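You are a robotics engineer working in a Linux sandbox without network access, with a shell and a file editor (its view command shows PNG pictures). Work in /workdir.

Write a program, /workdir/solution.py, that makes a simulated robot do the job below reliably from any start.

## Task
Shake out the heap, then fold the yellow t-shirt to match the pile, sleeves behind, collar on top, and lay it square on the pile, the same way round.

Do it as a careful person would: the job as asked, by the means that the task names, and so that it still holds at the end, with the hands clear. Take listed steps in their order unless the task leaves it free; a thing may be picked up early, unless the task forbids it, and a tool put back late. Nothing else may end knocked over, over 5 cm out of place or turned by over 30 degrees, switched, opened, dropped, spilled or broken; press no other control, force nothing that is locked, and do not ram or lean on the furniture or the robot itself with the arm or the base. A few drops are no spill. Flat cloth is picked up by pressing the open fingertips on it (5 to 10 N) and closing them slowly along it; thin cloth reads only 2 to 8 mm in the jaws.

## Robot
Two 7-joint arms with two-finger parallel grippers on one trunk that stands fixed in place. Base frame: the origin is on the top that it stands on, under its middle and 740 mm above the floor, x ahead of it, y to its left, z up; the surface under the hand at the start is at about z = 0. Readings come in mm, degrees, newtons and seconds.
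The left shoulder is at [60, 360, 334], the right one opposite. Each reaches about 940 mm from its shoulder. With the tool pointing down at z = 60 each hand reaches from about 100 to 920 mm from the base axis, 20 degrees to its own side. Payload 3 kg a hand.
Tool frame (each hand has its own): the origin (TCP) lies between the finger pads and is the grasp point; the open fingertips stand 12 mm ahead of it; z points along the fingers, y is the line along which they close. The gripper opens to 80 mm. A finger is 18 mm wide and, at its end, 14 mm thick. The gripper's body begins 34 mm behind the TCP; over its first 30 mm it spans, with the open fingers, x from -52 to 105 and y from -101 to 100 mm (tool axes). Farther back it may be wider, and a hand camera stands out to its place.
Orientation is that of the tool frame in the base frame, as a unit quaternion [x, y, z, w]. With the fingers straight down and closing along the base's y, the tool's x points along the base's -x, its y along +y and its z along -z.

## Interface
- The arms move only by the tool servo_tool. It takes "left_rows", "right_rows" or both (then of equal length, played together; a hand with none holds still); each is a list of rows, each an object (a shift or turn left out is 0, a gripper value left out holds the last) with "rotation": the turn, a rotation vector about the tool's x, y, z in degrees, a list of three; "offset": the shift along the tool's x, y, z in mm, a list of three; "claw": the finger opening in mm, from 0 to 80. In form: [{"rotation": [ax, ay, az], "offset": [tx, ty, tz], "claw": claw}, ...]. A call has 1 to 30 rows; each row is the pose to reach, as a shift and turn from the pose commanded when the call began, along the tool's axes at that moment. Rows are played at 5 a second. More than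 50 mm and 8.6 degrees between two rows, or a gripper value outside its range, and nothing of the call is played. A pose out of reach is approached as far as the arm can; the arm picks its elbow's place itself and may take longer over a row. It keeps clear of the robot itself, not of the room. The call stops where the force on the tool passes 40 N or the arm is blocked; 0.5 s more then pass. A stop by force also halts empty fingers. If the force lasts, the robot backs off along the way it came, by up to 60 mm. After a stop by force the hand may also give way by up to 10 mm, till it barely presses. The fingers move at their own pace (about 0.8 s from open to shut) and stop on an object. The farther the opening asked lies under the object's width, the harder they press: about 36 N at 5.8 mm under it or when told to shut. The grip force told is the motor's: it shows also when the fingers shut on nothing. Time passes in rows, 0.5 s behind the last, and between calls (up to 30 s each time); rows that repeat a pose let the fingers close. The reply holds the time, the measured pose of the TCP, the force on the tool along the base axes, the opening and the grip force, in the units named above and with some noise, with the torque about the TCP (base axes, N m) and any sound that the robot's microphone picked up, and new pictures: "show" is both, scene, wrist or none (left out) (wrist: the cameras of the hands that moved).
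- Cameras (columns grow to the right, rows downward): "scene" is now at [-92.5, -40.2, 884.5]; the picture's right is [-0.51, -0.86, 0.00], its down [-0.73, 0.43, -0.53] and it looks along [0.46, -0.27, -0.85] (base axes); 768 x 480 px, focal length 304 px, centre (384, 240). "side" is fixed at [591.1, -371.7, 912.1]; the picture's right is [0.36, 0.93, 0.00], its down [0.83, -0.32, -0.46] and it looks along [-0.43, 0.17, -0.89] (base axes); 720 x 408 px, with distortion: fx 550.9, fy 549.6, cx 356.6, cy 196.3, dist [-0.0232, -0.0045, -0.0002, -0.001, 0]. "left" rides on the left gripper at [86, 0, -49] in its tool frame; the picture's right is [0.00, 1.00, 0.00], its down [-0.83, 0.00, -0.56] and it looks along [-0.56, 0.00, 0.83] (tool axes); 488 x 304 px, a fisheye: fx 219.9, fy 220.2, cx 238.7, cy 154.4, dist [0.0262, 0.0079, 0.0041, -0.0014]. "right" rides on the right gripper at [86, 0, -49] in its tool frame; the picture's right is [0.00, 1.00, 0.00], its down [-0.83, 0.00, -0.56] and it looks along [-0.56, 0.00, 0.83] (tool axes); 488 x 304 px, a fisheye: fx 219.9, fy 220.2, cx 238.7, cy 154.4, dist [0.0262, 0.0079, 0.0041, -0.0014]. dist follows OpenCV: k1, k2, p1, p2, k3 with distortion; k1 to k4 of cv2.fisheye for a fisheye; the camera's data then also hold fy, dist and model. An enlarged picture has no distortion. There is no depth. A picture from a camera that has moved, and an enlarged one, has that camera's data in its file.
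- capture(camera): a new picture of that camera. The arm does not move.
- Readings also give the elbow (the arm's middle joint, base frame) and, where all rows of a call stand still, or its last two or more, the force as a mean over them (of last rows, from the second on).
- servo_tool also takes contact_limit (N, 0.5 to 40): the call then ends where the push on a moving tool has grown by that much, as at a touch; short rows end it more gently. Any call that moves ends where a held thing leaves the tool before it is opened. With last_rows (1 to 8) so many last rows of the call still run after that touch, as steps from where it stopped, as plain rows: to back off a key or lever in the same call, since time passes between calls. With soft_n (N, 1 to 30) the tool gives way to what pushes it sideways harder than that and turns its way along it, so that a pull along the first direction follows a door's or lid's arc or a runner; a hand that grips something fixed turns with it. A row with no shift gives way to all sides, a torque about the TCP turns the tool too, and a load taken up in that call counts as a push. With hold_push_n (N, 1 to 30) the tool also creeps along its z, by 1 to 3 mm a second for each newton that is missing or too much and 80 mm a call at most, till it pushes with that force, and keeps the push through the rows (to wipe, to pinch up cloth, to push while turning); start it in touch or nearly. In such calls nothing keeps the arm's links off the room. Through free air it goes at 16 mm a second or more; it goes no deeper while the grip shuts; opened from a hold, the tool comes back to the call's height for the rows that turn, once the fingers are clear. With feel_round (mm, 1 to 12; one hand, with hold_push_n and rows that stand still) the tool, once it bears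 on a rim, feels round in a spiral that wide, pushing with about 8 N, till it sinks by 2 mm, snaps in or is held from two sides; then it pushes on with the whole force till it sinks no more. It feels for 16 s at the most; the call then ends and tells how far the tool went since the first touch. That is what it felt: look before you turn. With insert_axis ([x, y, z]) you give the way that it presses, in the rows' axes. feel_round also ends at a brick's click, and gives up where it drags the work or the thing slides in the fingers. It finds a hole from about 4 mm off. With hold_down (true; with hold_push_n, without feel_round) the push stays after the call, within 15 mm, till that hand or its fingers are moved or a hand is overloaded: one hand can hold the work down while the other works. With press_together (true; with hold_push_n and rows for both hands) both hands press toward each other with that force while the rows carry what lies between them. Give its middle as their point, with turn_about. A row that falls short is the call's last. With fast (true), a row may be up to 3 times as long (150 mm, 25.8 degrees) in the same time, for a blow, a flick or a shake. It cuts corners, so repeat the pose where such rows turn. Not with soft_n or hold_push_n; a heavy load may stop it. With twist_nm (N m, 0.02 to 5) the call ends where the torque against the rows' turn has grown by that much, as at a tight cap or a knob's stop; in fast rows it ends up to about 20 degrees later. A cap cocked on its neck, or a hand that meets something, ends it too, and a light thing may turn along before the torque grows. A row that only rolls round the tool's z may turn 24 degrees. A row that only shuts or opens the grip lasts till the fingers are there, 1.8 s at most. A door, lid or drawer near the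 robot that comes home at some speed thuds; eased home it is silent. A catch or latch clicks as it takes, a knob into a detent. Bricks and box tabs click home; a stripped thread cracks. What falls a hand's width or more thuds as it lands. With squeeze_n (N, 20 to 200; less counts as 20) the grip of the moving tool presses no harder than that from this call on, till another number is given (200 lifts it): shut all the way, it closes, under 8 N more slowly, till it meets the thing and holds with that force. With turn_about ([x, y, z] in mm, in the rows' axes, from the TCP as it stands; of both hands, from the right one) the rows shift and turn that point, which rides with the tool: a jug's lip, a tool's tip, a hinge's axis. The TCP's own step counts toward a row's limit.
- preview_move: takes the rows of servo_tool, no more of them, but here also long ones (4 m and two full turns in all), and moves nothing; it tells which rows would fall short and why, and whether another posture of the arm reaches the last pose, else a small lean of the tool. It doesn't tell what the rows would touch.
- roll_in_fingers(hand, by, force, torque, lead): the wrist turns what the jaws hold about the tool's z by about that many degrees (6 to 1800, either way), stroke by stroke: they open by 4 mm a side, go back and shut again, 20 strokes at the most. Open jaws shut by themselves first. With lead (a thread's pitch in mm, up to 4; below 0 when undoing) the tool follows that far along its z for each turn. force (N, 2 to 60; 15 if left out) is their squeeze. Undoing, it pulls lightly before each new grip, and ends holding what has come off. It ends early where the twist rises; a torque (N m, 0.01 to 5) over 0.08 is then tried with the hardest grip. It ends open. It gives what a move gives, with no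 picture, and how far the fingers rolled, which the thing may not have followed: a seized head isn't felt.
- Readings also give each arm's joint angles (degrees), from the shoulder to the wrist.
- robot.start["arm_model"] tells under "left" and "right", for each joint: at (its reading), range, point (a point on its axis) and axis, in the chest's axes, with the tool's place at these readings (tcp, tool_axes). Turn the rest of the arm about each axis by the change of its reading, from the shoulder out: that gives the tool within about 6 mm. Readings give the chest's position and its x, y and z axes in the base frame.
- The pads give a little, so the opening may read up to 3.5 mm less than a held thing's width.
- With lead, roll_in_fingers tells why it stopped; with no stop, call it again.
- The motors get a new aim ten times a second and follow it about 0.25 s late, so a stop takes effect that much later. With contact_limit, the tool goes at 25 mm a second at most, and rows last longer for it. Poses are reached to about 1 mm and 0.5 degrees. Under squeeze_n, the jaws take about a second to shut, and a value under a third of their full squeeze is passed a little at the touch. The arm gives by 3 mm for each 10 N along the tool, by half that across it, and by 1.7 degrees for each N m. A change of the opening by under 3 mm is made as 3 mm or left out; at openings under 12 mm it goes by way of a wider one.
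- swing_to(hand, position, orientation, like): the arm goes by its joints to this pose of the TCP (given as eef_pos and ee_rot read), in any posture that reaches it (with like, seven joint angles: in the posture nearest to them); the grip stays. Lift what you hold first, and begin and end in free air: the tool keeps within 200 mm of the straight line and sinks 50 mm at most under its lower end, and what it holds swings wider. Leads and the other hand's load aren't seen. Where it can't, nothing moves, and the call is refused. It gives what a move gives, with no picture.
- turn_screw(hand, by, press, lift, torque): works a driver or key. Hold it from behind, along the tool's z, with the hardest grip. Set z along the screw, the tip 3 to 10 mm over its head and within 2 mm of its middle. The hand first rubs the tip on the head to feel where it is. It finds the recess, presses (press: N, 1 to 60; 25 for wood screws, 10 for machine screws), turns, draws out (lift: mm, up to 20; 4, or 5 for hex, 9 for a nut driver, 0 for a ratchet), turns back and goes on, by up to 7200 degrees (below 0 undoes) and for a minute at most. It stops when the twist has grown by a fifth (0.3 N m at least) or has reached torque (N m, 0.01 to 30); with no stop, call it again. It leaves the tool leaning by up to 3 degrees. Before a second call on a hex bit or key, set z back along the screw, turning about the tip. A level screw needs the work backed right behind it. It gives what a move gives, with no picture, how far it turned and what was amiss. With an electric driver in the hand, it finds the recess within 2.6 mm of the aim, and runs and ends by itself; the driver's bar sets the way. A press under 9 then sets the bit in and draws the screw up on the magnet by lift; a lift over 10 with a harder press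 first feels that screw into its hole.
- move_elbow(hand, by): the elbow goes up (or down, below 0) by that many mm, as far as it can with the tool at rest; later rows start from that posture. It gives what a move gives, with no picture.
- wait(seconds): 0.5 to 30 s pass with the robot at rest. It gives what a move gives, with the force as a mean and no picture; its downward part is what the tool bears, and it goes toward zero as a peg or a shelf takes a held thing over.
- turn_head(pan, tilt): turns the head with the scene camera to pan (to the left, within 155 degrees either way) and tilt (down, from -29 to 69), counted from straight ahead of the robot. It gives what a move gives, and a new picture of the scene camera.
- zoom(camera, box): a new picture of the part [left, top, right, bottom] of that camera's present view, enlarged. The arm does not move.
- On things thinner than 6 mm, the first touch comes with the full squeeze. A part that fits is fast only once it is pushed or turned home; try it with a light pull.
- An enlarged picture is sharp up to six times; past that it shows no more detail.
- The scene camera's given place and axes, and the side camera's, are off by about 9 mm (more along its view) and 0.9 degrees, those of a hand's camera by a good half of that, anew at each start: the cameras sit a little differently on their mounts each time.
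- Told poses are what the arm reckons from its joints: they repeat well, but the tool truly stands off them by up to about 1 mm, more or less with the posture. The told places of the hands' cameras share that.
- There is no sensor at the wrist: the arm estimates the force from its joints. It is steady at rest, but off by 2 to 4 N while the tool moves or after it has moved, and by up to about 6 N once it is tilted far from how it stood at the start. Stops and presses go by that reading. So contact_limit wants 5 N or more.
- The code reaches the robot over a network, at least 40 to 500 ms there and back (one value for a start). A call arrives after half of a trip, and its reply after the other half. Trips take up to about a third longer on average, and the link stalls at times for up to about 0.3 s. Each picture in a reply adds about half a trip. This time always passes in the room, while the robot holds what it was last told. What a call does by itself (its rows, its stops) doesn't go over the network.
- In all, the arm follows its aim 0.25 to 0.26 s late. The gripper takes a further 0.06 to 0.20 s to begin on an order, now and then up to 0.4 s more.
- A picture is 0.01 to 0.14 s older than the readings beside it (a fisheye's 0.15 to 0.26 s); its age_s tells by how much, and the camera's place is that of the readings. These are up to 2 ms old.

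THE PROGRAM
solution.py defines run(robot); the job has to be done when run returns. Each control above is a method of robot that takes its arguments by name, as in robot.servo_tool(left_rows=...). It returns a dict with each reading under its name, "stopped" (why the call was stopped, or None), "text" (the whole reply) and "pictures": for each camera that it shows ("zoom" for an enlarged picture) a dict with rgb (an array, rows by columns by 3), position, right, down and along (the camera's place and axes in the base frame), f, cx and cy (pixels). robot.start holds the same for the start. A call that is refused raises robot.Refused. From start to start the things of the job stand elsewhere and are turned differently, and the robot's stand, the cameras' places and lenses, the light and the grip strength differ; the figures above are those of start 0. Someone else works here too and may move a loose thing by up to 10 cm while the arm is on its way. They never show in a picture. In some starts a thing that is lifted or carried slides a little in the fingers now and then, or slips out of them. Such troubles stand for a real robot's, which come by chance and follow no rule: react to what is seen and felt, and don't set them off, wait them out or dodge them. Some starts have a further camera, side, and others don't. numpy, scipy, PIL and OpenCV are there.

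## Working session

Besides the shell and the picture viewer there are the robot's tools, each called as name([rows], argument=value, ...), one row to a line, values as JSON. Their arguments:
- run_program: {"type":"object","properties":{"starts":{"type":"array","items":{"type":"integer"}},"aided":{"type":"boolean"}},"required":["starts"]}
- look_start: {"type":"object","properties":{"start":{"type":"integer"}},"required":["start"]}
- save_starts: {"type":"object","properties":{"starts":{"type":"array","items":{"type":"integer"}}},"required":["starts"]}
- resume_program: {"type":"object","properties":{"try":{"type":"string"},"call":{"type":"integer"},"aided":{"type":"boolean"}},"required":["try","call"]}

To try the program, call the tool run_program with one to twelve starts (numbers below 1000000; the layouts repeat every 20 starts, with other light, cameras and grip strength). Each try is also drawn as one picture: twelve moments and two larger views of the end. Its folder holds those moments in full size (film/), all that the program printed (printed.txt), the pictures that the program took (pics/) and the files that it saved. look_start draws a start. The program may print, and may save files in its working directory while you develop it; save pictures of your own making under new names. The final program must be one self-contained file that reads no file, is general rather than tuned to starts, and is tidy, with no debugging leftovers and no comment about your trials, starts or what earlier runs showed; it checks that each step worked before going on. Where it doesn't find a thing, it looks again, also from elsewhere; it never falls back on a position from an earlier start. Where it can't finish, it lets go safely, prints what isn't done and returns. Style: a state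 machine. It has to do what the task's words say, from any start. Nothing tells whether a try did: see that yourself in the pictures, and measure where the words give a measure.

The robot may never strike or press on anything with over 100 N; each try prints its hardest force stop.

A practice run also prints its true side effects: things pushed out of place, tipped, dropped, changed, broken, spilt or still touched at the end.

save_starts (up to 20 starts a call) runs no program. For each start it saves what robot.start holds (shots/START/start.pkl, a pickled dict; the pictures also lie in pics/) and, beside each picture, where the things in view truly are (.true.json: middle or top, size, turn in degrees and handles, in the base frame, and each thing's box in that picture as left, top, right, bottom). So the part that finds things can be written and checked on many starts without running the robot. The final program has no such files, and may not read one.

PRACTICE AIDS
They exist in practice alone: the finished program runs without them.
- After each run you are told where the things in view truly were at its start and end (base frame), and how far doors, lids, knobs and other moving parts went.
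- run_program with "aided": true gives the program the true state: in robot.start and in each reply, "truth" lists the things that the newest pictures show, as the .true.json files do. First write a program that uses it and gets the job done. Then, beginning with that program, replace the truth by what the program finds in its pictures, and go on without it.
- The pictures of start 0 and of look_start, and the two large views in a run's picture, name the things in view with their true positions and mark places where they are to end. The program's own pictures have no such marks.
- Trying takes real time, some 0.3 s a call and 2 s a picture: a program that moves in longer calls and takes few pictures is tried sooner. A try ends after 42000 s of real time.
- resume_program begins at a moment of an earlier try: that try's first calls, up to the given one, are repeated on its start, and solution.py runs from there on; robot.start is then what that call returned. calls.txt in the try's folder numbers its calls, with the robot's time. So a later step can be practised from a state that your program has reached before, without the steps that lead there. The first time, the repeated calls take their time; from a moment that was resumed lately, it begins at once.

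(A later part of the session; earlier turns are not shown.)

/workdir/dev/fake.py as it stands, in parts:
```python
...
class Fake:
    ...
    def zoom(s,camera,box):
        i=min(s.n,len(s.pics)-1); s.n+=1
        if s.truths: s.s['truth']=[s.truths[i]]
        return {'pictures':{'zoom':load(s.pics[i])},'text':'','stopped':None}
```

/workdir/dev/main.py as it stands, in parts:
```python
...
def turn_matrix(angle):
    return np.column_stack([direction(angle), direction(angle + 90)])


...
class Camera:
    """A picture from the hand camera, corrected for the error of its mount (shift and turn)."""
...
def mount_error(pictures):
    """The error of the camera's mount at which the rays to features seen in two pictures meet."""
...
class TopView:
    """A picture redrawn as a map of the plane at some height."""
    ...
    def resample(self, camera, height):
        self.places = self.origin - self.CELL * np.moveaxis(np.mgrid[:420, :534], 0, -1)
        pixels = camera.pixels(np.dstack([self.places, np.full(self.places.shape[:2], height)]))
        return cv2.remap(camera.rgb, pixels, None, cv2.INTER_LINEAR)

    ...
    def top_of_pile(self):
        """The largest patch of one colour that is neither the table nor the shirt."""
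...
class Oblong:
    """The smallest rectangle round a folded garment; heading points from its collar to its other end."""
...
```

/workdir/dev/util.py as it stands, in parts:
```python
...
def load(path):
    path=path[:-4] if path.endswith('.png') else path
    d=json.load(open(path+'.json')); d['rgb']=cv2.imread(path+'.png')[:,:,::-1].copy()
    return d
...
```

```bash
cd /workdir; sed -n 1,520p dev/main.py
```

```text
"""Shake out a heaped t-shirt, fold it like those on the pile and lay it on them.

The shirt is opened by pinching, lifting, shaking and dragging it over the table. After each
such move its outline is matched with a pattern, which tells where to take hold next. Once it
lies flat and front up, both sides are folded behind it in one move, and the strip that results
is laid on the pile doubled over, collar on top.

Lengths are in mm and angles in degrees, in the base frame unless noted.
"""
import math
import json, time  # DEV

import cv2
import numpy as np
from scipy.ndimage import gaussian_filter1d
from scipy.optimize import least_squares
from scipy.spatial import cKDTree
from scipy.spatial.transform import Rotation

HANDS = ("left", "right")
BASE = {"left": np.array([60.0, 360.0]), "right": np.array([60.0, -360.0])}
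REACH = (215, 790)              # distances from an arm's base at which it can pinch
WRIST = 207                     # from the TCP back to the wrist
LENS = np.array([86, 0, -49])   # the hand camera in the tool frame
LENS_TILT = 34                  # lean of the tool that points its camera straight down
TABLE_X, TABLE_Y = (130, 595), (-735, 580)
OVER_WORK, OVER_PILE = (446, -370, 649), (430, 90, 520)   # places of the right hand's camera
HOVER = 130
PINCH_OPENING, PINCH_PUSH, HELD_WIDTH = 26, 6, 0.8

# One half of the flat shirt as (across, along), from the middle of the hem to that of the neck.
PATTERN = np.array([[0, 0], [153, 0], [158, 255], [183, 238], [238, 312], [139, 386], [53, 430],
                    [30, 417], [0, 414]], float)
HEM, FLANK, UNDERARM, CUFF, SLEEVE, SHOULDER, NECK = range(7)   # the edges between these points
EDGE_WEIGHT = np.array([1, 0.7, 2.5, 1.5, 1.2, 1.2, 1.5, 1.5])
HEM_CORNER, SLEEVE_TIP, LENGTH = PATTERN[1], PATTERN[4], PATTERN[6, 1]
MARGIN = 22                     # how far inside an edge the cloth is pinched

MAX_MOVES = 30
LOG = None  # DEV
def say(*a): print(*a, file=LOG, flush=True)  # DEV
def ri(v): return [int(round(x)) for x in v]  # DEV


class Trouble(Exception):
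    """A step did not go as it should."""


# ------------------------------------------------------------------------------------ geometry

def direction(angle):
    return np.array([math.cos(math.radians(angle)), math.sin(math.radians(angle))])


def bearing(vector):
    return math.degrees(math.atan2(vector[1], vector[0]))


def wrap(angle, middle=0):
    return (angle - middle + 180) % 360 - 180 + middle


def turn_matrix(angle):
    return np.column_stack([direction(angle), direction(angle + 90)])


def distance(a, b):
    return float(np.linalg.norm(np.subtract(a, b)))


def pointing_down(yaw, lean=(0, 0)):
    """The tool turned by yaw about the vertical, its wrist leaning by the vector lean."""
    return (Rotation.from_rotvec([-lean[1], lean[0], 0], degrees=True)
            * Rotation.from_euler("z", yaw, degrees=True) * Rotation.from_quat([0, 1, 0, 0]))


def easing_lean(hand, place, height):
    """The lean that keeps an arm from folding up too tightly or stretching out too far."""
    outward = np.subtract(place, BASE[hand])
    radius = np.linalg.norm(outward)
    nearest = np.interp(height, [20, 200], [305, 345])
    farthest = 88 + math.sqrt(690 ** 2 - (height - 127) ** 2)
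    shift = np.clip(np.clip(radius, nearest, farthest) - radius, -WRIST, WRIST)
    most = np.interp(height, [20, 100], [15, 35])
    return np.clip(math.degrees(math.asin(shift / WRIST)), -most, most) * outward / radius


def pose(hand, place, height, yaw, lean=None):
    lean = easing_lean(hand, place, height) if lean is None else lean
    return np.array([*place, height], float), pointing_down(yaw, lean)


def pair(middle, height, span, heading):
    """Poses of both hands on a line; heading points from the right hand to the left."""
    half = direction(heading) * span / 2
    return {"left": pose("left", middle + half, height, heading - 180),
            "right": pose("right", middle - half, height, heading)}


def close_pair(middle, height, span, heading):
    """As pair, for hands so close that they have to lean alike and a little apart."""
    along = direction(heading)
    left, right = middle + along * span / 2, middle - along * span / 2
    apart = np.interp(heading, [15, 60], [12, 6]), np.interp(heading, [15, 60], [2, 6])
    common = easing_lean("left", left + along * WRIST * math.sin(math.radians(apart[0])), height)
    return {"left": pose("left", left, height, heading - 180, common + along * apart[0]),
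            "right": pose("right", right, height, heading, common - along * apart[1])}


def can_pinch(hand, place):
    return (REACH[0] < distance(place, BASE[hand]) < REACH[1]
            and TABLE_X[0] < place[0] < TABLE_X[1] and TABLE_Y[0] < place[1] < TABLE_Y[1])


def can_hold(left, right):
    return (can_pinch("left", left) and can_pinch("right", right) and distance(left, right) > 230
            and distance(left, BASE["right"]) > 235 and 15 < wrap(bearing(left - right), 90) < 175)


# ---------------------------------------------------------------------------------------- arms

class Arms:
    """Moves the hands to poses in the base frame and keeps the newest readings."""

    def __init__(self, robot):
        self.robot = robot
        self.readings = robot.start
        self.shut = set()
        self.t0 = time.time()  # DEV

    def report(self, tag):  # DEV
        s = self.readings  # DEV
        say("  %-9s r%d s%.0f" % (tag, time.time() - self.t0, s["time_s"]), " ".join("%s%s w%.1f q%s el%s" % (h[0], ri(s[h + "_eef_pos"]), s[h + "_grip_width"], ri(s[h + "_joint angles"][:3]), ri(s[h + "_elbow"])) for h in HANDS).replace(", ", ","), (s.get("stopped") or "")[:80])  # DEV

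    def snap(self, tag):  # DEV
        for camera in ("side",) if "side" in self.robot.start["pictures"] else ("scene",):  # DEV
            cv2.imwrite(f"snap_{self.readings['time_s']:05.1f}_{tag}.jpg", self.robot.capture(camera=camera)["pictures"][camera]["rgb"][:, :, ::-1])  # DEV

    def call(self, name, **arguments):
        try:
            reply = getattr(self.robot, name)(**arguments)
        except self.robot.Refused as refusal:
            raise Trouble(f"{name} was refused: {refusal}") from refusal
        if "left_eef_pos" in reply:
            self.readings = reply
            self.report(name)  # DEV
        return reply

    def pose(self, hand):
        return (np.array(self.readings[hand + "_eef_pos"], float),
                Rotation.from_quat(self.readings[hand + "_ee_rot"]))

    def holding(self):
        return {hand for hand in self.shut if self.readings[hand + "_grip_width"] > HELD_WIDTH}

    def check_hold(self):
        if self.holding() != self.shut:
            raise Trouble("the cloth is not in the fingers")

    def play(self, steps, claws=None, may_stop=False, **options):
        """Plays steps (each a pose per hand) as rows, with the given finger opening per row."""
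        for first in range(0, len(steps), 30):
            rows = {}
            for hand in steps[0]:
                origin, frame = self.pose(hand)
                rows[hand + "_rows"] = [
                    {"offset": frame.inv().apply(step[hand][0] - origin).tolist(),
                     "rotation": (frame.inv() * step[hand][1]).as_rotvec(degrees=True).tolist(),
                     **({"claw": float(claws[i])} if claws else {})}
                    for i, step in enumerate(steps[first:first + 30], first)]
            stopped = self.call("servo_tool", **rows, **options)["stopped"]
            if stopped and may_stop:
                return
            if stopped:
                raise Trouble(stopped)

    def move(self, *waypoints, stride=46, claw=None, **options):
        """Goes through the waypoints in straight lines and checks that the hands arrive."""
        steps, last = [], {hand: self.pose(hand) for hand in waypoints[0]}
        for goal in waypoints:
            shift = {hand: goal[hand][0] - last[hand][0] for hand in goal}
            turn = {hand: (goal[hand][1] * last[hand][1].inv()).as_rotvec(degrees=True) for hand in goal}
            count = max(1, *(math.ceil(max(np.linalg.norm(shift[hand]) / stride,
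                                           np.linalg.norm(turn[hand]) / 7.5)) for hand in goal))
            steps += [{hand: (last[hand][0] + shift[hand] * part,
                              Rotation.from_rotvec(turn[hand] * part, degrees=True) * last[hand][1])
                       for hand in goal} for part in np.arange(1, count + 1) / count]
            last = goal
        self.play(steps, None if claw is None else [claw] * len(steps), **options)
        if not options.get("may_stop") and any(distance(self.pose(hand)[0], last[hand][0]) > 12 for hand in last):
            say("   TEXT", self.readings["text"][:100], self.readings["text"][-200:])  # DEV
            raise Trouble("a hand fell short of its goal")

    def swing(self, hand, goal):
        """Goes to the pose by the joints, ending with the elbow up."""
        position, rotation = goal
        side = -1 if hand == "left" else 1
        azimuth = bearing((position - rotation.apply([0, 0, WRIST]))[:2] - BASE[hand])
        roll = wrap(side * (azimuth - bearing(rotation.apply([0, 1, 0])) + 90), -45)
        reply = self.call("swing_to", hand=hand, position=position.tolist(), orientation=rotation.as_quat().tolist(),
                          like=[side * azimuth, 0.0, 0.0, 120.0, 0.0, 60.0, float(np.clip(roll, -205, 115))])
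        if reply["stopped"] or distance(self.pose(hand)[0], position) > 12:
            raise Trouble(reply["stopped"] or "a hand fell short of its goal")

    def shifted(self, hands, shift):
        return {hand: (self.pose(hand)[0] + shift, self.pose(hand)[1]) for hand in hands}

    def pinch(self, grips, opening=PINCH_OPENING):
        """Presses the open fingertips on the cloth at these poses and shuts them along it."""
        def above(height):
            return {hand: (position + [0, 0, height], rotation) for hand, (position, rotation) in grips.items()}
        for hand in sorted(grips, reverse=True):
            self.swing(hand, above(HOVER)[hand])
        self.move(above(55), above(32), above(20), claw=opening)
        self.shut = set(grips)
        self.play([self.shifted(grips, 0)] * 4, [opening] * 3 + [0], hold_push_n=PINCH_PUSH)
        self.check_hold()

    def shake(self):
        jerks = [(70, 0, 50)] * 2 + [(-40, 0, -30)] * 2
        self.play([self.shifted(self.shut, shift) for shift in jerks * 2 + [0] * 3], fast=True)
        self.check_hold()

    def release(self, hands, opening=45):
        """Opens the fingers and draws them up out of the cloth."""
        self.shut -= set(hands)
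        steps = [self.shifted(hands, [0, 0, height]) for height in (0, 12, 40, 75, 105)]
        self.play(steps, [opening] * len(steps))

    def park_left(self):
        parked = pose("left", (450, 380), 300, 0)
        if distance(self.pose("left")[0], parked[0]) > 12:
            self.swing("left", parked)

    def photograph(self, lens, yaw=0, tilt=0):
        """A picture from the right hand's camera, brought to the place lens."""
        rotation = pointing_down(yaw, direction(yaw) * (LENS_TILT + tilt))
        self.swing("right", (np.array(lens, float) - rotation.apply(LENS), rotation))
        self.call("wait", seconds=0.5)
        return self.call("zoom", camera="right", box=[130, 30, 350, 230])["pictures"]["zoom"]


# -------------------------------------------------------------------------------------- vision

class Camera:
    """A picture from the hand camera, corrected for the error of its mount (shift and turn)."""

    def __init__(self, picture, error):
        axes = np.array([picture["right"], picture["down"], picture["along"]], float)
        self.rgb = picture["rgb"]
        self.position = np.array(picture["position"]) + error[:3] @ axes
        self.axes = Rotation.from_rotvec(error[3:], degrees=True).as_matrix() @ axes
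        self.focal = picture["f"]
        self.centre = np.array([picture["cx"], picture["cy"]]) - 0.5

    def rays(self, pixels):
        rays = np.column_stack([(pixels - self.centre) / self.focal, np.ones(len(pixels))]) @ self.axes
        return rays / np.linalg.norm(rays, axis=1, keepdims=True)

    def pixels(self, points):
        local = (points - self.position) @ self.axes.T
        return (local[..., :2] / local[..., 2:] * self.focal + self.centre).astype(np.float32)


def mount_error(pictures):
    """The error of the camera's mount at which the rays to features seen in two pictures meet."""
    sift, features, matches = cv2.SIFT_create(600, contrastThreshold=0.02), [], []
    for picture in pictures:
        grey = cv2.createCLAHE(3, (4, 4)).apply(cv2.cvtColor(picture["rgb"], cv2.COLOR_RGB2GRAY))
        points, marks = sift.detectAndCompute(grey[:int(0.92 * len(grey))], None)   # above the fingers
        features.append((np.array([point.pt for point in points]), marks))
    for i, (here, these) in enumerate(features):
        for j, (there, those) in enumerate(features[:i]):
            if min(len(here), len(there)) > 1:
                good = [a for a, b in cv2.BFMatcher().knnMatch(these, those, k=2) if a.distance < 0.75 * b.distance]
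                matches.append((i, j, here[[a.queryIdx for a in good]], there[[a.trainIdx for a in good]]))

    def residuals(error, tolerance):
        cameras = [Camera(picture, error) for picture in pictures]
        terms = [error / [8, 8, 12, 1, 1, 1]]
        for i, j, here, there in matches:
            a, b, base = cameras[i].rays(here), cameras[j].rays(there), cameras[j].position - cameras[i].position
            gap = np.cross(a, b) @ base * cameras[i].focal / np.sqrt(
                (np.cross(a, base) ** 2).sum(1) + (np.cross(b, base) ** 2).sum(1))
            terms.append(np.sign(gap) * tolerance * np.sqrt(np.log1p((gap / tolerance) ** 2)))
        return np.concatenate(terms)

    error = np.zeros(6)
    for tolerance in (4, 1, 0.5):
        error = least_squares(residuals, error, args=(tolerance,)).x
    return error


class TopView:
    """A picture redrawn as a map of the plane at some height."""
    CELL = 1.5

    def __init__(self, camera, height):
        self.origin = np.array([700, camera.position[1] + 400])
        self.rgb = self.resample(camera, height)
        self.colour = cv2.GaussianBlur(self.rgb, (0, 0), 1.0).astype(np.float32) + 4
        x, y = np.moveaxis(self.places, -1, 0)
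        self.on_table = (x > TABLE_X[0]) & (x < TABLE_X[1]) & (y > TABLE_Y[0]) & (y < TABLE_Y[1]) & self.rgb.any(2)

    def resample(self, camera, height):
        self.places = self.origin - self.CELL * np.moveaxis(np.mgrid[:420, :534], 0, -1)
        pixels = camera.pixels(np.dstack([self.places, np.full(self.places.shape[:2], height)]))
        return cv2.remap(camera.rgb, pixels, None, cv2.INTER_LINEAR)

    def yellow(self):
        red, green, blue = np.moveaxis(self.colour, -1, 0)
        mask = ((blue < 0.52 * green) & (green > 0.52 * red) & (green < red) & (red > 35)).astype(np.uint8)
        broad = cv2.morphologyEx(mask, cv2.MORPH_OPEN, np.ones((13, 1)))   # not the table's narrow trim
        mask = np.where(self.places[..., 0] > TABLE_X[1] - 10, broad, mask)
        return mask * (self.places[..., 1] > TABLE_Y[0])

    def shirt(self):
        return Outline.largest(self, self.yellow())

    def top_of_pile(self):
        """The largest patch of one colour that is neither the table nor the shirt."""
        tint = np.log(self.colour[..., [0, 2]] / self.colour[..., 1:2])
        free = self.on_table & (cv2.dilate(self.yellow(), np.ones((7, 7))) == 0)
        from_table = np.linalg.norm(tint - np.median(tint[free], 0), axis=2)
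        patch = Outline.largest(self, free & (from_table > 0.35))
        if patch is None:
            return None
        from_own = np.linalg.norm(tint - np.median(tint[patch.mask], 0), axis=2)
        return Outline.largest(self, free & (from_own < from_table))


class Outline:
    """A patch in a top view, with its edge as evenly spaced points and outward normals."""

    @classmethod
    def largest(cls, view, mask):
        mask = cv2.morphologyEx(mask.astype(np.uint8), cv2.MORPH_OPEN, np.ones((3, 3)))
        mask = cv2.morphologyEx(mask, cv2.MORPH_CLOSE, np.ones((3, 3)))
        contour = max(cv2.findContours(mask, cv2.RETR_EXTERNAL, cv2.CHAIN_APPROX_NONE)[0],
                      key=cv2.contourArea, default=None)
        if contour is None or cv2.contourArea(contour) * view.CELL ** 2 < 6000:
            return None
        return cls(view, contour, mask)

    def __init__(self, view, contour, coloured):
        self.view = view
        self.mask = cv2.drawContours(np.zeros_like(coloured), [contour], 0, 1, -1) > 0
        self.points = view.places[self.mask]
        self.area = len(self.points) * view.CELL ** 2
        self.print_points = view.places[self.mask & (coloured == 0)]
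        edge = gaussian_filter1d(view.places[contour[:, 0, 1], contour[:, 0, 0]], 2, axis=0, mode="wrap")
        if cv2.contourArea(edge.astype(np.float32), True) < 0:
            edge = edge[::-1]
        edge = np.vstack([edge, edge[0]])
        walked = np.append(0, np.cumsum(np.linalg.norm(np.diff(edge, axis=0), axis=1)))
        self.edge = np.column_stack([np.interp(np.arange(0, walked[-1], 3), walked, axis) for axis in edge.T])
        tangent = np.roll(self.edge, -2, 0) - np.roll(self.edge, 2, 0)
        self.normals = tangent[:, ::-1] * [1, -1] / (np.linalg.norm(tangent, axis=1, keepdims=True) + 1e-9)

    def corners(self, inset):
        """The pointed places of the edge, sharpest first: (tip, place to pinch, bluntness)."""
        radius, found = 40, []
        near = cKDTree(self.points).query_ball_point(self.edge, radius)
        bluntness = np.array([len(inside) for inside in near]) * self.view.CELL ** 2 / (math.pi * radius ** 2)
        for i in np.argsort(bluntness):
            tip = self.edge[i]
            if bluntness[i] < 0.45 and all(distance(tip, other[0]) > 45 for other in found):
                inward = bearing(self.points[near[i]].mean(0) - tip)
                found.append((tip, tip + inset * direction(inward), bluntness[i]))
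        return found

    def showing_print(self):
        return len(self.print_points) * self.view.CELL ** 2 > 300


class Match:
    """The place of the pattern that agrees best with an outline, and which of its edges agree."""

    def __init__(self, outline):
        points, normals, labels = [], [], []
        for side in (1, -1):
            for edge, (a, b) in enumerate(zip(PATTERN, PATTERN[1:])):
                count = round(distance(a, b) / 5)
                points += [(a + (b - a) * (i + 0.5) / count) * [side, 1] for i in range(count)]
                normals += [direction(bearing(b - a) - 90) * [side, 1]] * count
                labels += [(side, edge)] * count
        self.points, self.normals = np.array(points), np.array(normals)
        self.sides, self.edges = np.array(labels).T
        self.weights = EDGE_WEIGHT[self.edges]
        self.outline = outline
        self.tree = cKDTree(np.column_stack([outline.edge, outline.normals * 16]))
        guesses = sorted((self.vote(angle) for angle in range(0, 360, 4)), key=lambda guess: -guess[0])
        self.score, self.angle, self.origin, self.agrees = max(
            (self.refine(angle, origin) for _, angle, origin in guesses[:40]), key=lambda fit: fit[0])

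    def vote(self, angle, cell=6, cells=200):
        turn, edge = turn_matrix(angle), self.outline.edge[::2]
        i, k = np.nonzero(self.outline.normals[::2] @ turn @ self.normals.T > 0.95)
        corner = edge.mean(0) - cell * cells / 2
        index = np.clip((edge[i] - self.points[k] @ turn.T - corner) // cell, 0, cells - 1).astype(int)
        votes = np.bincount(index @ [cells, 1], self.weights[k], cells ** 2).reshape(cells, cells)
        votes = cv2.GaussianBlur(votes, (0, 0), 1.2)
        best = np.unravel_index(votes.argmax(), votes.shape)
        return votes[best], angle, corner + (np.array(best) + 0.5) * cell

    def refine(self, angle, origin):
        for tolerance in (14, 12, 10, 9, 8, 8, 8):
            turn = turn_matrix(angle)
            points, normals = self.points @ turn.T + origin, self.normals @ turn.T
            gaps, nearest = self.tree.query(np.column_stack([points, normals * 16]))
            weights = self.weights * np.exp(-(gaps / tolerance) ** 2)
            middle = points.mean(0)
            levers = ((points - middle) * normals[:, ::-1]) @ [1, -1] * math.radians(1)
            slopes = np.column_stack([normals, levers])
            misses = ((self.outline.edge[nearest] - points) * normals).sum(1)
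            step = np.linalg.solve(slopes.T * weights @ slopes + np.diag([0.5, 0.5, 1.5]), slopes.T * weights @ misses)
            angle, origin = angle + step[2], turn_matrix(step[2]) @ (origin - middle) + middle + step[:2]
        agrees = np.exp(-(gaps / 12) ** 4)
        return 5 * agrees @ self.weights, angle, origin, agrees

    def place(self, point, side=1):
        return turn_matrix(self.angle) @ np.multiply(point, [side, 1]) + self.origin

    def share(self, edge, side=1):
        """The part of this edge of the pattern that lies on the outline."""
        return self.agrees[(self.edges == edge) & (self.sides == side)].mean()

    def trusted(self):
        hem_clear = all(self.share(HEM, side) > 0.7 and self.share(FLANK, side) > 0.3 for side in (1, -1))
        return self.score > 720 or hem_clear


class Oblong:
    """The smallest rectangle round a folded garment; heading points from its collar to its other end."""

    def __init__(self, outline):
        _, sides, angle = cv2.minAreaRect(outline.edge.astype(np.float32))
        self.heading = angle if sides[0] > sides[1] else angle + 90
        along = outline.points @ direction(self.heading)
        if (along < along.min() + 14).sum() > (along > along.max() - 14).sum():   # the collar end is notched
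            self.heading += 180
        self.heading = wrap(self.heading)
        turn = turn_matrix(self.heading)
        self.local = outline.points @ turn
        low, high = self.local.min(0), self.local.max(0)
        self.length, self.width = high - low + outline.view.CELL
        self.middle = turn @ (low + high) / 2
        self.local -= (low + high) / 2
        self.fill = outline.area / (self.length * self.width)

    def place(self, along, across=0):
        return self.middle + turn_matrix(self.heading) @ [along, across]

    def flanks(self, from_collar):
        """Where the two long edges lie, so far from the collar end."""
        across = self.local[np.abs(self.local[:, 0] + self.length / 2 - from_collar) < 8, 1]
        return np.array([across.min(), across.max()]) if len(across) else np.zeros(2)


def shoulder_point(across):
    """A place to pinch just inside the shoulder seam."""
    return np.array([across, np.interp(across, PATTERN[6:3:-1, 0], PATTERN[6:3:-1, 1]) - MARGIN])


# ----------------------------------------------------------------------------------------- job

class Job:
    """The state machine: each state does one step and returns the next state."""

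    def __init__(self, robot):
        self.arms = Arms(robot)
        self.error = np.zeros(6)    # of the hand camera's mount
        self.pile = None
        self.pile_height = 0.0
        self.border = 0.0           # the y at which the free part of the table ends
        self.grips = None           # where the next move takes hold: left and right, or right alone
        self.history = []           # the moves made so far
        self.misses = 0             # tries in a row that did not get through
        self.undone = "the shirt is not shaken out"
        self.looks = 0  # DEV

    def run(self):
        state = self.survey
        while state is not None:
            say(state.__name__.upper())  # DEV
            try:
                state = state()
            except Trouble as trouble:
                print(f"{state.__name__}: {trouble}")
                say("TROUBLE", trouble)  # DEV
                self.misses += 1
                state = self.recover if self.misses < 8 else self.give_up
        if self.undone:
            print("Not done:", self.undone)

    # ---- looking

    def view(self, lens, height):
        self.arms.park_left()
        view = TopView(Camera(self.arms.photograph(lens), self.error), height)
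        self.keep(view)  # DEV
        return view

    def keep(self, view):  # DEV
        self.looks += 1  # DEV
        cv2.imwrite(f"top_{self.looks:02d}.png", view.rgb[:, :, ::-1])  # DEV
        truth = self.arms.readings.get("truth", [])  # DEV
        json.dump({"origin": view.origin.tolist(), "truth": truth, "time": self.arms.readings["time_s"]}, open(f"top_{self.looks:02d}.json", "w"))  # DEV
        say("look", self.looks, [([ri(c) for c in t["own_corners"]], ri(t["neck"]), t["lies_open"], t["top_z"]) for t in truth if "own_corners" in t])  # DEV

    def find_pile(self):
        """Measures the pile from two places; its top is at the height at which both views agree."""
        self.arms.park_left()
        for lens in (OVER_PILE, (450, -60, 620), (430, 200, 480), OVER_WORK):
            outline = TopView(Camera(self.arms.photograph(lens), self.error), self.pile_height).top_of_pile()
            if outline is not None:
                break
        else:
            raise Trouble("the pile is not to be seen")
        x, y = outline.points.mean(0)
```

```bash
cd /workdir; sed -n 520,800p dev/main.py
```

```text
        x, y = outline.points.mean(0)
        cameras = [Camera(self.arms.photograph((x + 30, y + shift, 460)), self.error) for shift in (-70, 50)]
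        for _ in range(2):
            outlines = [TopView(camera, self.pile_height).top_of_pile() for camera in cameras]
            if None in outlines:
                raise Trouble("the pile is not to be seen")
            offset = outlines[0].points[:, 1].mean() - outlines[1].points[:, 1].mean()
            self.pile_height += (460 - self.pile_height) * offset / (offset + 120)
        self.pile = Oblong(TopView(cameras[1], self.pile_height).top_of_pile())
        self.border = float(np.clip(outlines[0].points[:, 1].min(), -130, -70))
        say("pile", self.pile.middle.round(1), "%.1f %.0f x %.0f h %.1f" % (self.pile.heading + 90, self.pile.length, self.pile.width, self.pile_height), self.border, [t for t in self.arms.readings.get("truth", []) if "teal" in t["name"]])  # DEV

    def survey(self):
        """Calibrates the hand camera and finds the pile."""
        self.arms.park_left()
        views = [(OVER_WORK, 0, 0), ((446, -370, 600), 90, 0), ((446, -370, 600), -90, 0),
                 ((560, -400, 450), 0, 21), ((330, -250, 480), 0, -18)]
        self.error = mount_error([self.arms.photograph(*view) for view in views])
        say("mount", self.error.round(2).tolist())  # DEV
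        self.find_pile()
        return self.inspect

    def inspect(self):
        """Looks at the shirt and chooses the next move."""
        if len(self.history) >= MAX_MOVES:
            return self.give_up
        outline = self.view(OVER_WORK, 5).shirt()
        if outline is None:
            raise Trouble("the shirt is not to be seen")
        for state, grips in self.options(outline):
            if self.history[-2:] != [state] * 2 or state == self.drag_out:
                self.grips = grips
                self.history.append(state)
                say("   ->", state.__name__, [ri(g) for g in grips])  # DEV
                return state
        raise Trouble("the shirt lies out of reach")

    def options(self, outline):
        """The moves that the shirt allows as it lies, best first, each with its places to pinch."""
        corners = outline.corners(inset=27 + 7 * min(self.misses, 3))
        if self.fold_sides in self.history[-3:]:
            yield from self.strip_options(outline)
        match = Match(outline)
        say("   match %d angle %d" % (match.score, wrap(match.angle)), ri(match.origin), [[round(float(match.share(e, s)), 1) for e in range(7)] for s in (1, -1)], "print", len(outline.print_points) * 2.25, "area", outline.area)  # DEV
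        json.dump([match.score, match.angle, match.origin.tolist()], open(f"fit_{self.looks:02d}.json", "w"))  # DEV
        if match.trusted():
            yield from self.pattern_options(outline, match, corners)
        if self.history[-1:] == [self.drag_out]:
            ends = [(a, b) for a in corners for b in corners if can_hold(a[1], b[1])]
            if ends:
                a, b = max(ends, key=lambda end: distance(end[0][0], end[1][0]) - 500 * (end[0][2] + end[1][2]))
                yield self.spread, (a[1], b[1])
        middle = outline.points.mean(0)
        tips = sorted(corners, key=lambda corner: 500 * corner[2] - distance(corner[0], middle))
        places = [place for _, place, _ in tips if can_pinch("right", place)]
        if places:
            yield self.drag_out, (places[self.misses // 2 % len(places)],)

    def pattern_options(self, outline, match, corners):
        def corner_at(point, side):
            tip, place, _ = min(corners, key=lambda corner: distance(corner[0], match.place(point, side)))
            return place if distance(tip, match.place(point, side)) < 65 else None

        shoulder_clear = match.share(SHOULDER) > 0.6 and match.share(SLEEVE) > 0.3
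        if shoulder_clear and outline.showing_print() and match.share(HEM) > 0.7 and match.share(FLANK) > 0.5:
            across = self.pile.width / 2 + 2
            grips = match.place(shoulder_point(across)), match.place([across, MARGIN])
            if can_hold(*grips):
                yield self.fold_sides, grips
        hem_corner = corner_at(HEM_CORNER, 1)
        if shoulder_clear and hem_corner is not None:
            for across in range(135, 50, -10):
                grips = match.place(shoulder_point(across)), hem_corner
                if can_hold(*grips):
                    yield self.turn_over, grips
                    break
        for other in (HEM_CORNER, SLEEVE_TIP):
            for side in (1, -1):
                grips = corner_at(SLEEVE_TIP, side), corner_at(other, -side)
                if grips[0] is not None and grips[1] is not None and can_hold(*grips):
                    yield self.spread, grips

    def strip_options(self, outline):
        strip = Oblong(outline)
        flanks = np.array([strip.flanks(level) for level in (70, 130, 190, 250, 320, strip.length - 20)])
        say("   strip %.0f x %.0f heading %.0f fill %.2f" % (strip.length, strip.width, strip.heading, strip.fill), ri(strip.middle), flanks.round().tolist())  # DEV
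        if strip.length > LENGTH - 40 and strip.width < self.pile.width + 60:
            middle = flanks[:3].mean()
            yield self.lay_on_pile, tuple(strip.place(2 * MARGIN - strip.length / 2, middle + across) for across in (70, -70))

    # ---- moving the cloth

    def take(self, lift_to, height, heading):
        """Pinches the two grips, lifts them over the place lift_to and returns their distance."""
        left, right = self.grips
        span, begin = distance(left, right), wrap(bearing(left - right), 90)
        yaws = np.array([begin - 180, min(begin, bearing(right - BASE["right"]) + 195)])
        leans = [np.zeros(2), np.zeros(2)]
        if left[1] > self.border - 110:     # keeps the gripper's body off the pile
            yaws[0], leans[0] = -90, direction(-90) * 12
        if distance(right, BASE["right"]) < 295:
            yaws[1], leans[1] = bearing(right - BASE["right"]), easing_lean("right", right, 60)
        self.arms.pinch({hand: pose(hand, place, 0, yaw, lean)
                         for hand, place, yaw, lean in zip(HANDS, self.grips, yaws, leans)})
        waypoints = [self.arms.shifted(HANDS, [0, 0, 25])]
        for part, level in ((0.1, 110), (0.35, 0.5 * height), (0.7, 0.8 * height), (1, height)):
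            middle = (left + right) / 2 * (1 - part) + np.multiply(lift_to, part)
            half = direction(begin + (heading - begin) * part) * span / 2
            turned = yaws * (1 - part) + np.array([heading - 180, heading]) * part
            waypoints.append({"left": pose("left", middle + half, level, turned[0]),
                              "right": pose("right", middle - half, level, turned[1])})
        self.arms.move(*waypoints)
        self.arms.check_hold()
        return span

    def drag_down(self, span, heading, end, height):
        """Lays the hanging cloth out by drawing it over the table towards the robot."""
        begin = np.array([590, end[1]])
        slope = [pair(begin + (end - begin) * part, height + (24 - height) * min(1, 1.04 * part), span,
                      90 + (heading - 90) * part) for part in np.linspace(0, 1, 13)]
        self.arms.move(slope[0], slope[0], *slope)
        self.arms.check_hold()
        self.arms.release(HANDS)
        self.misses = 0

    def drag_out(self):
        """Lifts the shirt by one point, shakes it out and lays it down lengthwise."""
        place, = self.grips
        self.arms.pinch({"right": pose("right", place, 0, bearing(place - BASE["right"]),
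                                       easing_lean("right", place, 60))})
        self.arms.move(self.arms.shifted(["right"], [0, 0, 30]),
                       {"right": pose("right", (place + [410, self.border - 60]) / 2, 300, 0)},
                       {"right": pose("right", (410, self.border - 60), 560, 0)})
        self.arms.shake()
        self.trail_right()
        self.misses = 0
        return self.inspect

    def trail_right(self):
        self.arms.move({"right": pose("right", (410, self.border - 60), 540, 0)},
                       {"right": pose("right", (420, -595), 30, 0)})
        self.arms.release(["right"])

    def spread(self):
        """Lifts the shirt by two corners, pulls them taut, shakes it and lays it out."""
        middle = np.array([450.0, self.border - 275])
        self.take(middle, 440, 90)
        self.arms.move(pair(middle, 440, 515, 90), stride=10, contact_limit=5, may_stop=True)
        self.arms.check_hold()
        span = distance(self.arms.pose("left")[0], self.arms.pose("right")[0]) - 12
        self.arms.move(pair(middle, 440, span, 90))
        self.arms.shake()
        if span > 400:
            self.drag_down(span, 100, np.array([255, self.border - 35 - span / 2]), 335)
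        else:
            self.drag_down(span, 95, np.array([270, middle[1] - 20]), 400)
        return self.inspect

    def turn_over(self):
        """Lifts the shirt by a shoulder and the hem corner below it and lays it flat, other side up."""
        y = self.border - 300
        span = self.take((450, y), 430, 90) - 2
        self.arms.shake()
        self.drag_down(span, 95, np.array([250, y]), 380)
        self.undone = "the shirt is not folded"
        return self.inspect

    def fold_sides(self):
        """Folds both sides behind the shirt, which lies front up.

        Lifted along one fold line, that side hangs behind it. The other side is laid on the
        table, and the body is then laid back over it.
        """
        heading, width = 104, self.pile.width
        end, outward = np.array([525, self.border - 280]), direction(heading - 90)
        to_flank, to_tip = width / 2 + HEM_CORNER[0], width / 2 + SLEEVE_TIP[0]
        flank = to_flank - 2 * width - 4     # where the free flank has to lie, from the end
        begin = end + outward * (flank + 1.1 * (to_tip + 15 - to_flank))
        span = self.take(begin, to_tip + 60, heading) - 2
        self.arms.shake()
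        self.arms.snap("hang")  # DEV
        turn = flank - (to_flank - width) - 12
        path = [(turn * (1 - part), 22 + (width - 22) * (1 - part) + 30 * math.sin(math.pi * part))
                for part in np.linspace(0, 1, 9)]
        top = pair(begin, to_tip + 15, span, heading)
        self.arms.move(top, top, top, *(pair(end + outward * shift, height, span, heading)
                                        for shift, height in path[:1] + path), stride=30)
        self.arms.check_hold()
        self.arms.release(HANDS, 30)
        self.misses = 0
        self.undone = "the shirt is not folded in half and laid on the pile"
        return self.inspect

    def lay_on_pile(self):
        """Lifts the strip by its collar end, lays the hem half on the pile and the collar half back over it."""
        left, right = self.grips
        span, begin, middle = distance(left, right), bearing(left - right), (left + right) / 2
        pile, top, heading = self.pile, self.pile_height, self.pile.heading + 90
        hanging = LENGTH - 2 * MARGIN
        fold, end = pile.length / 2, 2 * MARGIN - pile.length / 2
        hem = 2 * fold - end - hanging + 9
        grips = close_pair(middle, 20, span, begin)
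        self.arms.pinch({hand: (position * [1, 1, 0], rotation) for hand, (position, rotation) in grips.items()})
        high, between = top + hanging + 30, np.array([430, middle[1]])
        self.arms.move(self.arms.shifted(HANDS, [0, 0, 30]),
                       *(close_pair(middle + (between - middle) * part, 50 + (high - 50) * part, span,
                                    begin + (75 - begin) * part) for part in (0.25, 0.5, 0.75, 1)))
        self.arms.check_hold()
        for hand in HANDS:
            self.arms.call("move_elbow", hand=hand, by=200)
        self.arms.snap("strip")  # DEV
        self.arms.move(*(close_pair(between + (pile.place(hem - 20) - between) * part, high, span,
                                    75 + (heading - 75) * part) for part in (0.25, 0.5, 0.75, 1, 1, 1, 1)), stride=30)
        self.arms.snap("over")  # DEV
        turn, turn_height = fold + 10, hanging - (fold - hem)
        out = [(hem - 20 + (turn - hem + 20) * part, hanging + 15 + (turn_height - hanging - 15) * part)
               for part in np.linspace(0, 1, 5)]
        back = [(turn + (end - turn) * part, turn_height + (36 - turn_height) * part + 30 * math.sin(math.pi * part))
                for part in np.linspace(0, 1, 9)]
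        self.arms.move(*(close_pair(pile.place(along), top + height, span, heading) for along, height in out), stride=30)  # DEV
        self.arms.snap("turn")  # DEV
        out = []  # DEV
        self.arms.move(*(close_pair(pile.place(along), top + height, span, heading) for along, height in out + back), stride=30)
        self.arms.check_hold()
        self.arms.release(HANDS, 30)
        self.misses = 0
        return self.check_pile

    def check_pile(self):
        """Measures the folded shirt against the pile."""
        x, y = self.pile.middle
        outline = self.view((x + 30, y, 460), self.pile_height + 12).shirt()
        if outline is None:
            raise Trouble("the shirt is not on the pile")
        folded = Oblong(outline)
        say("final %.0f x %.0f fill %.2f turn %.1f" % (folded.length, folded.width, folded.fill, wrap(folded.heading - self.pile.heading)), "off", ((folded.middle - self.pile.middle) @ turn_matrix(self.pile.heading)).round(1))  # DEV
        self.arms.photograph((x + 130, y - 200, 330), -50, 30)  # DEV
        self.undone = None
        return None

    # ---- trouble

    def recover(self):
        """Puts down what the hands still hold, on the free part of the table, and looks again."""
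        arms = self.arms
        holding = arms.holding()
        keeper = "right" if "right" in holding else "left" if holding else None
        if keeper and arms.pose(keeper)[0][2] < 80:
            keeper = None
        free = [hand for hand in HANDS if hand != keeper]
        low = [hand for hand in free if arms.pose(hand)[0][2] < HOVER - 20]
        arms.shut -= set(free)
        arms.move(arms.shifted(free, 0), arms.shifted(free, 0), claw=45, may_stop=True)
        if low:
            arms.release(low)
        if keeper == "right":
            arms.park_left()
            self.trail_right()
            self.history.append(self.drag_out)
        elif keeper == "left":
            arms.swing("right", pose("right", (400, -640), 400, 0))
            arms.move({"left": pose("left", (400, -220), 450, -90)}, {"left": pose("left", (380, -320), 60, -90)})
            arms.release(["left"])
        return self.inspect if self.pile else self.survey

    def give_up(self):
        """Lets go where the hands are."""
        try:
            self.arms.release(HANDS)
        except Trouble as trouble:
            print("letting go:", trouble)
        return None


def run(robot):
    global LOG; LOG = open("log.txt", "w")  # DEV
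    Job(robot).run()
```

```bash
cd /workdir; cat dev/fake.py dev/util.py dev/build.py dev/sheet.py; ls runs/007_start2 runs/007_start2/pics runs/006_start0 runs/006_start0/pics | head -100
```

```text
"""A kinematic stand-in for the robot, to catch crashes and row limit errors before a slow run."""
import pickle, json, sys, os, numpy as np, cv2, glob
from scipy.spatial.transform import Rotation as Rot
sys.path.insert(0,'/workdir/dev')
from util import load
from base import Kin
class Refused(Exception): pass
class Fake:
    Refused=Refused
    def __init__(s, pics, truths=None, start=0):
        s.start=pickle.load(open(f'/workdir/shots/{start}/start.pkl','rb')); s.s=dict(s.start); s.pics=list(pics); s.truths=list(truths or []); s.n=0
        s.K={h:Kin(s.start['arm_model'][h],np.array(s.start['chest position'])) for h in ('left','right')}
        s.q={h:s.K[h].at for h in s.K}
        if s.truths: s.s['truth']=[s.truths[0]]
    def out(s,**k):
        o=dict(s.s); o.update(stopped=None,text='',pictures={}); o.update(k); return o
    def servo_tool(s,left_rows=None,right_rows=None,fast=False,**k):
        for h,rows in (('left',left_rows),('right',right_rows)):
            if not rows: continue
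            assert len(rows)<=30
            p0=np.array(s.s[h+'_eef_pos']); r0=Rot.from_quat(s.s[h+'_ee_rot']); pp,rp=p0,r0
            for row in rows:
                p=p0+r0.apply(row.get('offset',[0,0,0])); r=r0*Rot.from_rotvec(row.get('rotation',[0,0,0]),degrees=True)
                f=3 if fast else 1
                assert np.linalg.norm(p-pp)<=50*f and np.degrees((r*rp.inv()).magnitude())<=8.6*f,(np.linalg.norm(p-pp),np.degrees((r*rp.inv()).magnitude()))
                pp,rp=p,r
                q=s.K[h].ik(p,r,s.q[h])
                if q is None: print('   IK?',h,p.round())
                else:
                    s.q[h]=q; e=s.K[h].fk(q)[2][3]
                    if e[0]<-110: print('   ELBOW',h,p.round(),e.round())
                if 'claw' in row: s.s[h+'_grip_width']=max(row['claw'],3.0)
            s.s[h+'_eef_pos']=p.tolist(); s.s[h+'_ee_rot']=r.as_quat().tolist()
        s.s['time_s']+=0.7+0.2*len(left_rows or right_rows)
        return s.out()
    def preview_move(s,**k): return {'text':'every row is in reach'}
    def wait(s,seconds): return s.out()
    def swing_to(s,hand,position,orientation,like=None):
        s.s[hand+'_eef_pos']=position; s.s[hand+'_ee_rot']=orientation; return s.out()
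    def zoom(s,camera,box):
        i=min(s.n,len(s.pics)-1); s.n+=1
        if s.truths: s.s['truth']=[s.truths[i]]
        return {'pictures':{'zoom':load(s.pics[i])},'text':'','stopped':None}
import json, sys, numpy as np, cv2
sys.path.insert(0,'/workdir/dev')
from base import Cam
def load(path):
    path=path[:-4] if path.endswith('.png') else path
    d=json.load(open(path+'.json')); d['rgb']=cv2.imread(path+'.png')[:,:,::-1].copy()
    return d
def cam(path): return Cam(load(path))
def grid(im,x1,y1,res,step=100):
    im=im.copy()
    for x in range(-1000,1500,step):
        r=int(round((x1-x)/res))
        if 0<=r<im.shape[0]:
            im[r,::4]=(255,255,255); cv2.putText(im,str(x),(0,r),0,0.35,(255,255,0))
    for y in range(-1500,1500,step):
        c=int(round((y1-y)/res))
        if 0<=c<im.shape[1]:
            im[::4,c]=(255,255,255); cv2.putText(im,str(y),(c,10),0,0.35,(255,255,0))
    return im
def save(p,im): cv2.imwrite(p,im[:,:,::-1] if im.ndim==3 else im)
import sys
s=open('/workdir/dev/main.py').read()
if sys.argv[1:]==['final']:
    s=''.join(l for l in s.splitlines(True) if not l.rstrip().endswith('# DEV'))
    import re
    s=re.sub(r'\n{3,}(    def )',r'\n\n\1',s); s=re.sub(r'\n{4,}',r'\n\n\n',s)
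open('/workdir/solution.py','w').write(s)
import sys,glob,json,cv2,numpy as np,re
X0,X1,Y0,Y1,RES=60,680,-780,20,1.5
def row(d,sc=0.36,n=10):
    ims=[]
    for k in range(n):
        try:
            im=cv2.imread(f'{d}/top_{k}.png'); assert im is not None
        except Exception:
            ims.append(None); continue
        g=np.percentile(im,99); im=np.clip(im.astype(float)*235/g,0,255).astype(np.uint8)
        try:
            t=json.load(open(f'{d}/top_{k}.json'))
            for j,p in enumerate(t['own_corners']+[t['neck']]):
                cv2.circle(im,(int((Y1-p[1])/RES),int((X1-p[0])/RES)),8,[(255,0,0),(255,255,0),(0,255,0),(255,0,255),(255,255,255)][j],-1)
        except Exception: pass
        ims.append(cv2.resize(im,None,fx=sc,fy=sc,interpolation=cv2.INTER_AREA))
    z=np.zeros_like(next(i for i in ims if i is not None))
    out=np.hstack([z if i is None else i for i in ims]); cv2.putText(out,d.split('_')[-1],(2,14),0,0.5,(255,255,255)); return out
if __name__=='__main__':
    cv2.imwrite(sys.argv[1],np.vstack([row(d) for d in sys.argv[2:]]))
runs/006_start0:
calls.txt
film
film.png
log.txt
pics
printed.txt
solution.py
top_0.json
top_0.png
top_1.json
top_1.png
top_2.json
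top_2.png
top_3.json
top_3.png
top_4.json
top_4.png
top_5.json
top_5.png
top_6.json
top_6.png
top_7.json
top_7.png
top_8.json
top_8.png

runs/006_start0/pics:
000_left.json
000_left.png
000_right.json
000_right.png
000_scene.json
000_scene.png
000_side.json
000_side.png
004_zoom.json
004_zoom.png
018_zoom.json
018_zoom.png
037_zoom.json
037_zoom.png
057_zoom.json
057_zoom.png
074_zoom.json
074_zoom.png
090_zoom.json
090_zoom.png
107_zoom.json
107_zoom.png
121_zoom.json
121_zoom.png
134_zoom.json
134_zoom.png

runs/007_start2:
calls.txt
film
film.png
log.txt
pics
printed.txt
solution.py

runs/007_start2/pics:
000_left.json
000_left.png
000_right.json
000_right.png
000_scene.json
000_scene.png
000_side.json
000_side.png
006_zoom.json
006_zoom.png
009_zoom.json
009_zoom.png
013_zoom.json
013_zoom.png
016_zoom.json
016_zoom.png
020_zoom.json
020_zoom.png
024_zoom.json
024_zoom.png
029_zoom.json
029_zoom.png
032_zoom.json
032_zoom.png
```

```bash
cd /workdir; cat > dev/t_vis.py <<'EOF'
import sys,glob,json,time,numpy as np,cv2
sys.path.insert(0,'/workdir/dev')
import main as M
from util import load
M.LOG=sys.stdout
for d in sorted(glob.glob('/workdir/runs/007_*')):
    P=[load(p) for p in sorted(glob.glob(d+'/pics/*zoom.png'))]
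    t=time.process_time(); err=M.mount_error(P[:5]); print(d,err.round(2),'cpu %.1f'%(time.process_time()-t))
    for k in (6,7):
        v=M.TopView(M.Camera(P[k],err),50); o=v.top_of_pile()
        if o is None: print('none'); continue
        ob=M.Oblong(o); print('  ',np.round(P[k]['position']),ob.middle.round(1),'%.1f %.0f x %.0f fill %.2f'%(ob.heading+90,ob.length,ob.width,ob.fill))
    n=int(d.split('start')[-1]); T=json.load(open(glob.glob(f'/workdir/shots/{n}/pics/*scene.true.json')[0]))
    T=T if isinstance(T,list) else T.get('things',T)
    print('  truth',[ {k:t[k] for k in t if k!='box'} for t in T if 'teal' in t['name']])
EOF
python3 dev/t_vis.py; cat dev/base.py | sed -n 1,200p | grep -n "class Kin" -A45
```

```text
/workdir/runs/007_start14 [-0.    3.24  1.29 -0.29  0.55  0.29] cpu 1.3
   [419.  90. 430.] [433.9  45.1] 103.1 208 x 174 fill 0.91
   [419.  90. 430.] [433.9  45.1] 103.1 208 x 174 fill 0.91
  truth [{'name': 'folded teal t-shirt', 'centre': [432.0, 44.0, 39.0], 'size': [189.0, 229.0, 21.0], 'yaw': 103.0, 'tilt': 0, 'foot_top_z': [29.0, 50.0]}]
/workdir/runs/007_start2 [ 0.48 -2.58  0.8  -0.9  -0.2  -0.22] cpu 0.5
   [419.  90. 430.] [371.3  37.4] 76.1 213 x 178 fill 0.91
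   [420.  90. 430.] [371.4  37.5] 76.1 213 x 178 fill 0.91
  truth [{'name': 'folded teal t-shirt', 'centre': [369.0, 38.0, 39.0], 'size': [189.0, 229.0, 21.0], 'yaw': 76.0, 'tilt': 0, 'foot_top_z': [29.0, 50.0]}]
/workdir/runs/007_start7 [ 0.29  0.27 -0.33  0.03  0.52  0.24] cpu 0.7
   [420.  90. 430.] [384.1 139.5] 115.6 218 x 177 fill 0.91
   [420.  90. 430.] [384.1 139.7] 115.6 218 x 177 fill 0.91
  truth [{'name': 'folded teal t-shirt', 'centre': [383.0, 138.0, 39.0], 'size': [189.0, 229.0, 21.0], 'yaw': 114.0, 'tilt': 0, 'foot_top_z': [29.0, 50.0]}]
/workdir/runs/007_start9 [ 2.85  2.58  1.97  0.16 -0.19 -0.01] cpu 0.6
   [420.  91. 430.] [372.4  56.7] 60.2 213 x 178 fill 0.91
   [420.  91. 430.] [372.5  56.6] 60.2 214 x 178 fill 0.90
  truth [{'name': 'folded teal t-shirt', 'centre': [370.0, 58.0, 39.0], 'size': [189.0, 229.0, 21.0], 'yaw': 60.0, 'tilt': 0, 'foot_top_z': [29.0, 50.0]}]
109:class Kin:
110-    def __init__(self, model, chest):
111-        self.at = np.array(model["at"]); self.rng = np.array(model["range"])
112-        self.pt = np.array(model["point"]) + chest; self.ax = np.array(model["axis"], float)
113-        self.ax /= np.linalg.norm(self.ax, axis=1)[:, None]
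114-        self.tcp = np.array(model["tcp"]) + chest
115-        self.R0 = Rot.from_matrix(np.array(model["tool_axes"]).T).as_matrix()
116-
117-    def fk(self, q):
118-        R = np.eye(3); t = np.zeros(3); P = []; A = []
119-        for p, a, d in zip(self.pt, self.ax, np.radians(q - self.at)):
120-            P.append(R @ p + t); A.append(R @ a)
121-            S = cv2.Rodrigues(a * d)[0]
122-            t = t + R @ (p - S @ p); R = R @ S
123-        return R @ self.tcp + t, R @ self.R0, np.array(P), np.array(A)
124-
125-    def ik(self, pos, rot, q0=None, q3=0.0):
126-        q = (self.at if q0 is None else np.array(q0, float)).copy()
127-        q[2] = q3
128-        free = [0, 1, 3, 4, 5, 6]
129-        Rg = rot.as_matrix()
130-        for _ in range(60):
131-            p, R, P, A = self.fk(q)
132-            e = np.r_[(pos - p) / 300, cv2.Rodrigues(Rg @ R.T)[0].ravel()]
133-            if np.abs(e).max() < 1e-3:
134-                return q
135-            J = np.vstack([np.cross(A, p - P).T / 300, A.T])[:, free]
136-            d = np.degrees(J.T @ np.linalg.solve(J @ J.T + 1e-3 * np.eye(6), e))
137-            q[free] += d * min(1, 25 / np.abs(d).max())
138-            q = np.clip(q, self.rng[:, 0] + 2, self.rng[:, 1] - 2)
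139-        return None
140-
141-
142-def yellow(rgb):
143-    f = cv2.GaussianBlur(rgb, (0, 0), 1.0).astype(np.float32) + 4
144-    r, g, b = f[..., 0], f[..., 1], f[..., 2]
145-    return (b < 0.52 * g) & (g > 0.52 * r) & (g < 1.0 * r) & (r > 35)
```

```bash
cd /workdir; cat > dev/t_pile.py <<'EOF'
import sys,glob,json,time,numpy as np,cv2
sys.path.insert(0,'/workdir/dev')
import main as M
from util import load
ims=[]
for d in sorted(glob.glob('/workdir/runs/007_*')):
    P=[load(p) for p in sorted(glob.glob(d+'/pics/*zoom.png'))]
    err=M.mount_error(P[:5])
    M.TopView.CELL=0.75
    v=M.TopView.__new__(M.TopView); v.origin=np.array([580,300]); c=M.Camera(P[6],err); im=v.resample(c,50).copy()
    n=int(d.split('start')[-1]); T=json.load(open(glob.glob(f'/workdir/shots/{n}/pics/*scene.true.json')[0]))
    T=T if isinstance(T,list) else T.get('things',T)
    t=[t for t in T if 'teal' in t['name']][0]
    R=M.turn_matrix(t['yaw']); pts=[np.array(t['centre'][:2])+R@np.array([a*189/2,b*229/2]) for a,b in((1,1),(1,-1),(-1,-1),(-1,1))]
    px=np.array([((v.origin-p)/0.75)[::-1] for p in pts]).round().astype(np.int32)
    im=np.clip(im*(230/np.percentile(im,99)),0,255).astype(np.uint8)
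    cv2.polylines(im,[px],True,(255,255,255),1); ims.append(im)
cv2.imwrite('/tmp/a.png',np.vstack([np.hstack(ims[:2]),np.hstack(ims[2:])])[:,:,::-1])
EOF
python3 dev/t_pile.py
```

```text
(no output)
```

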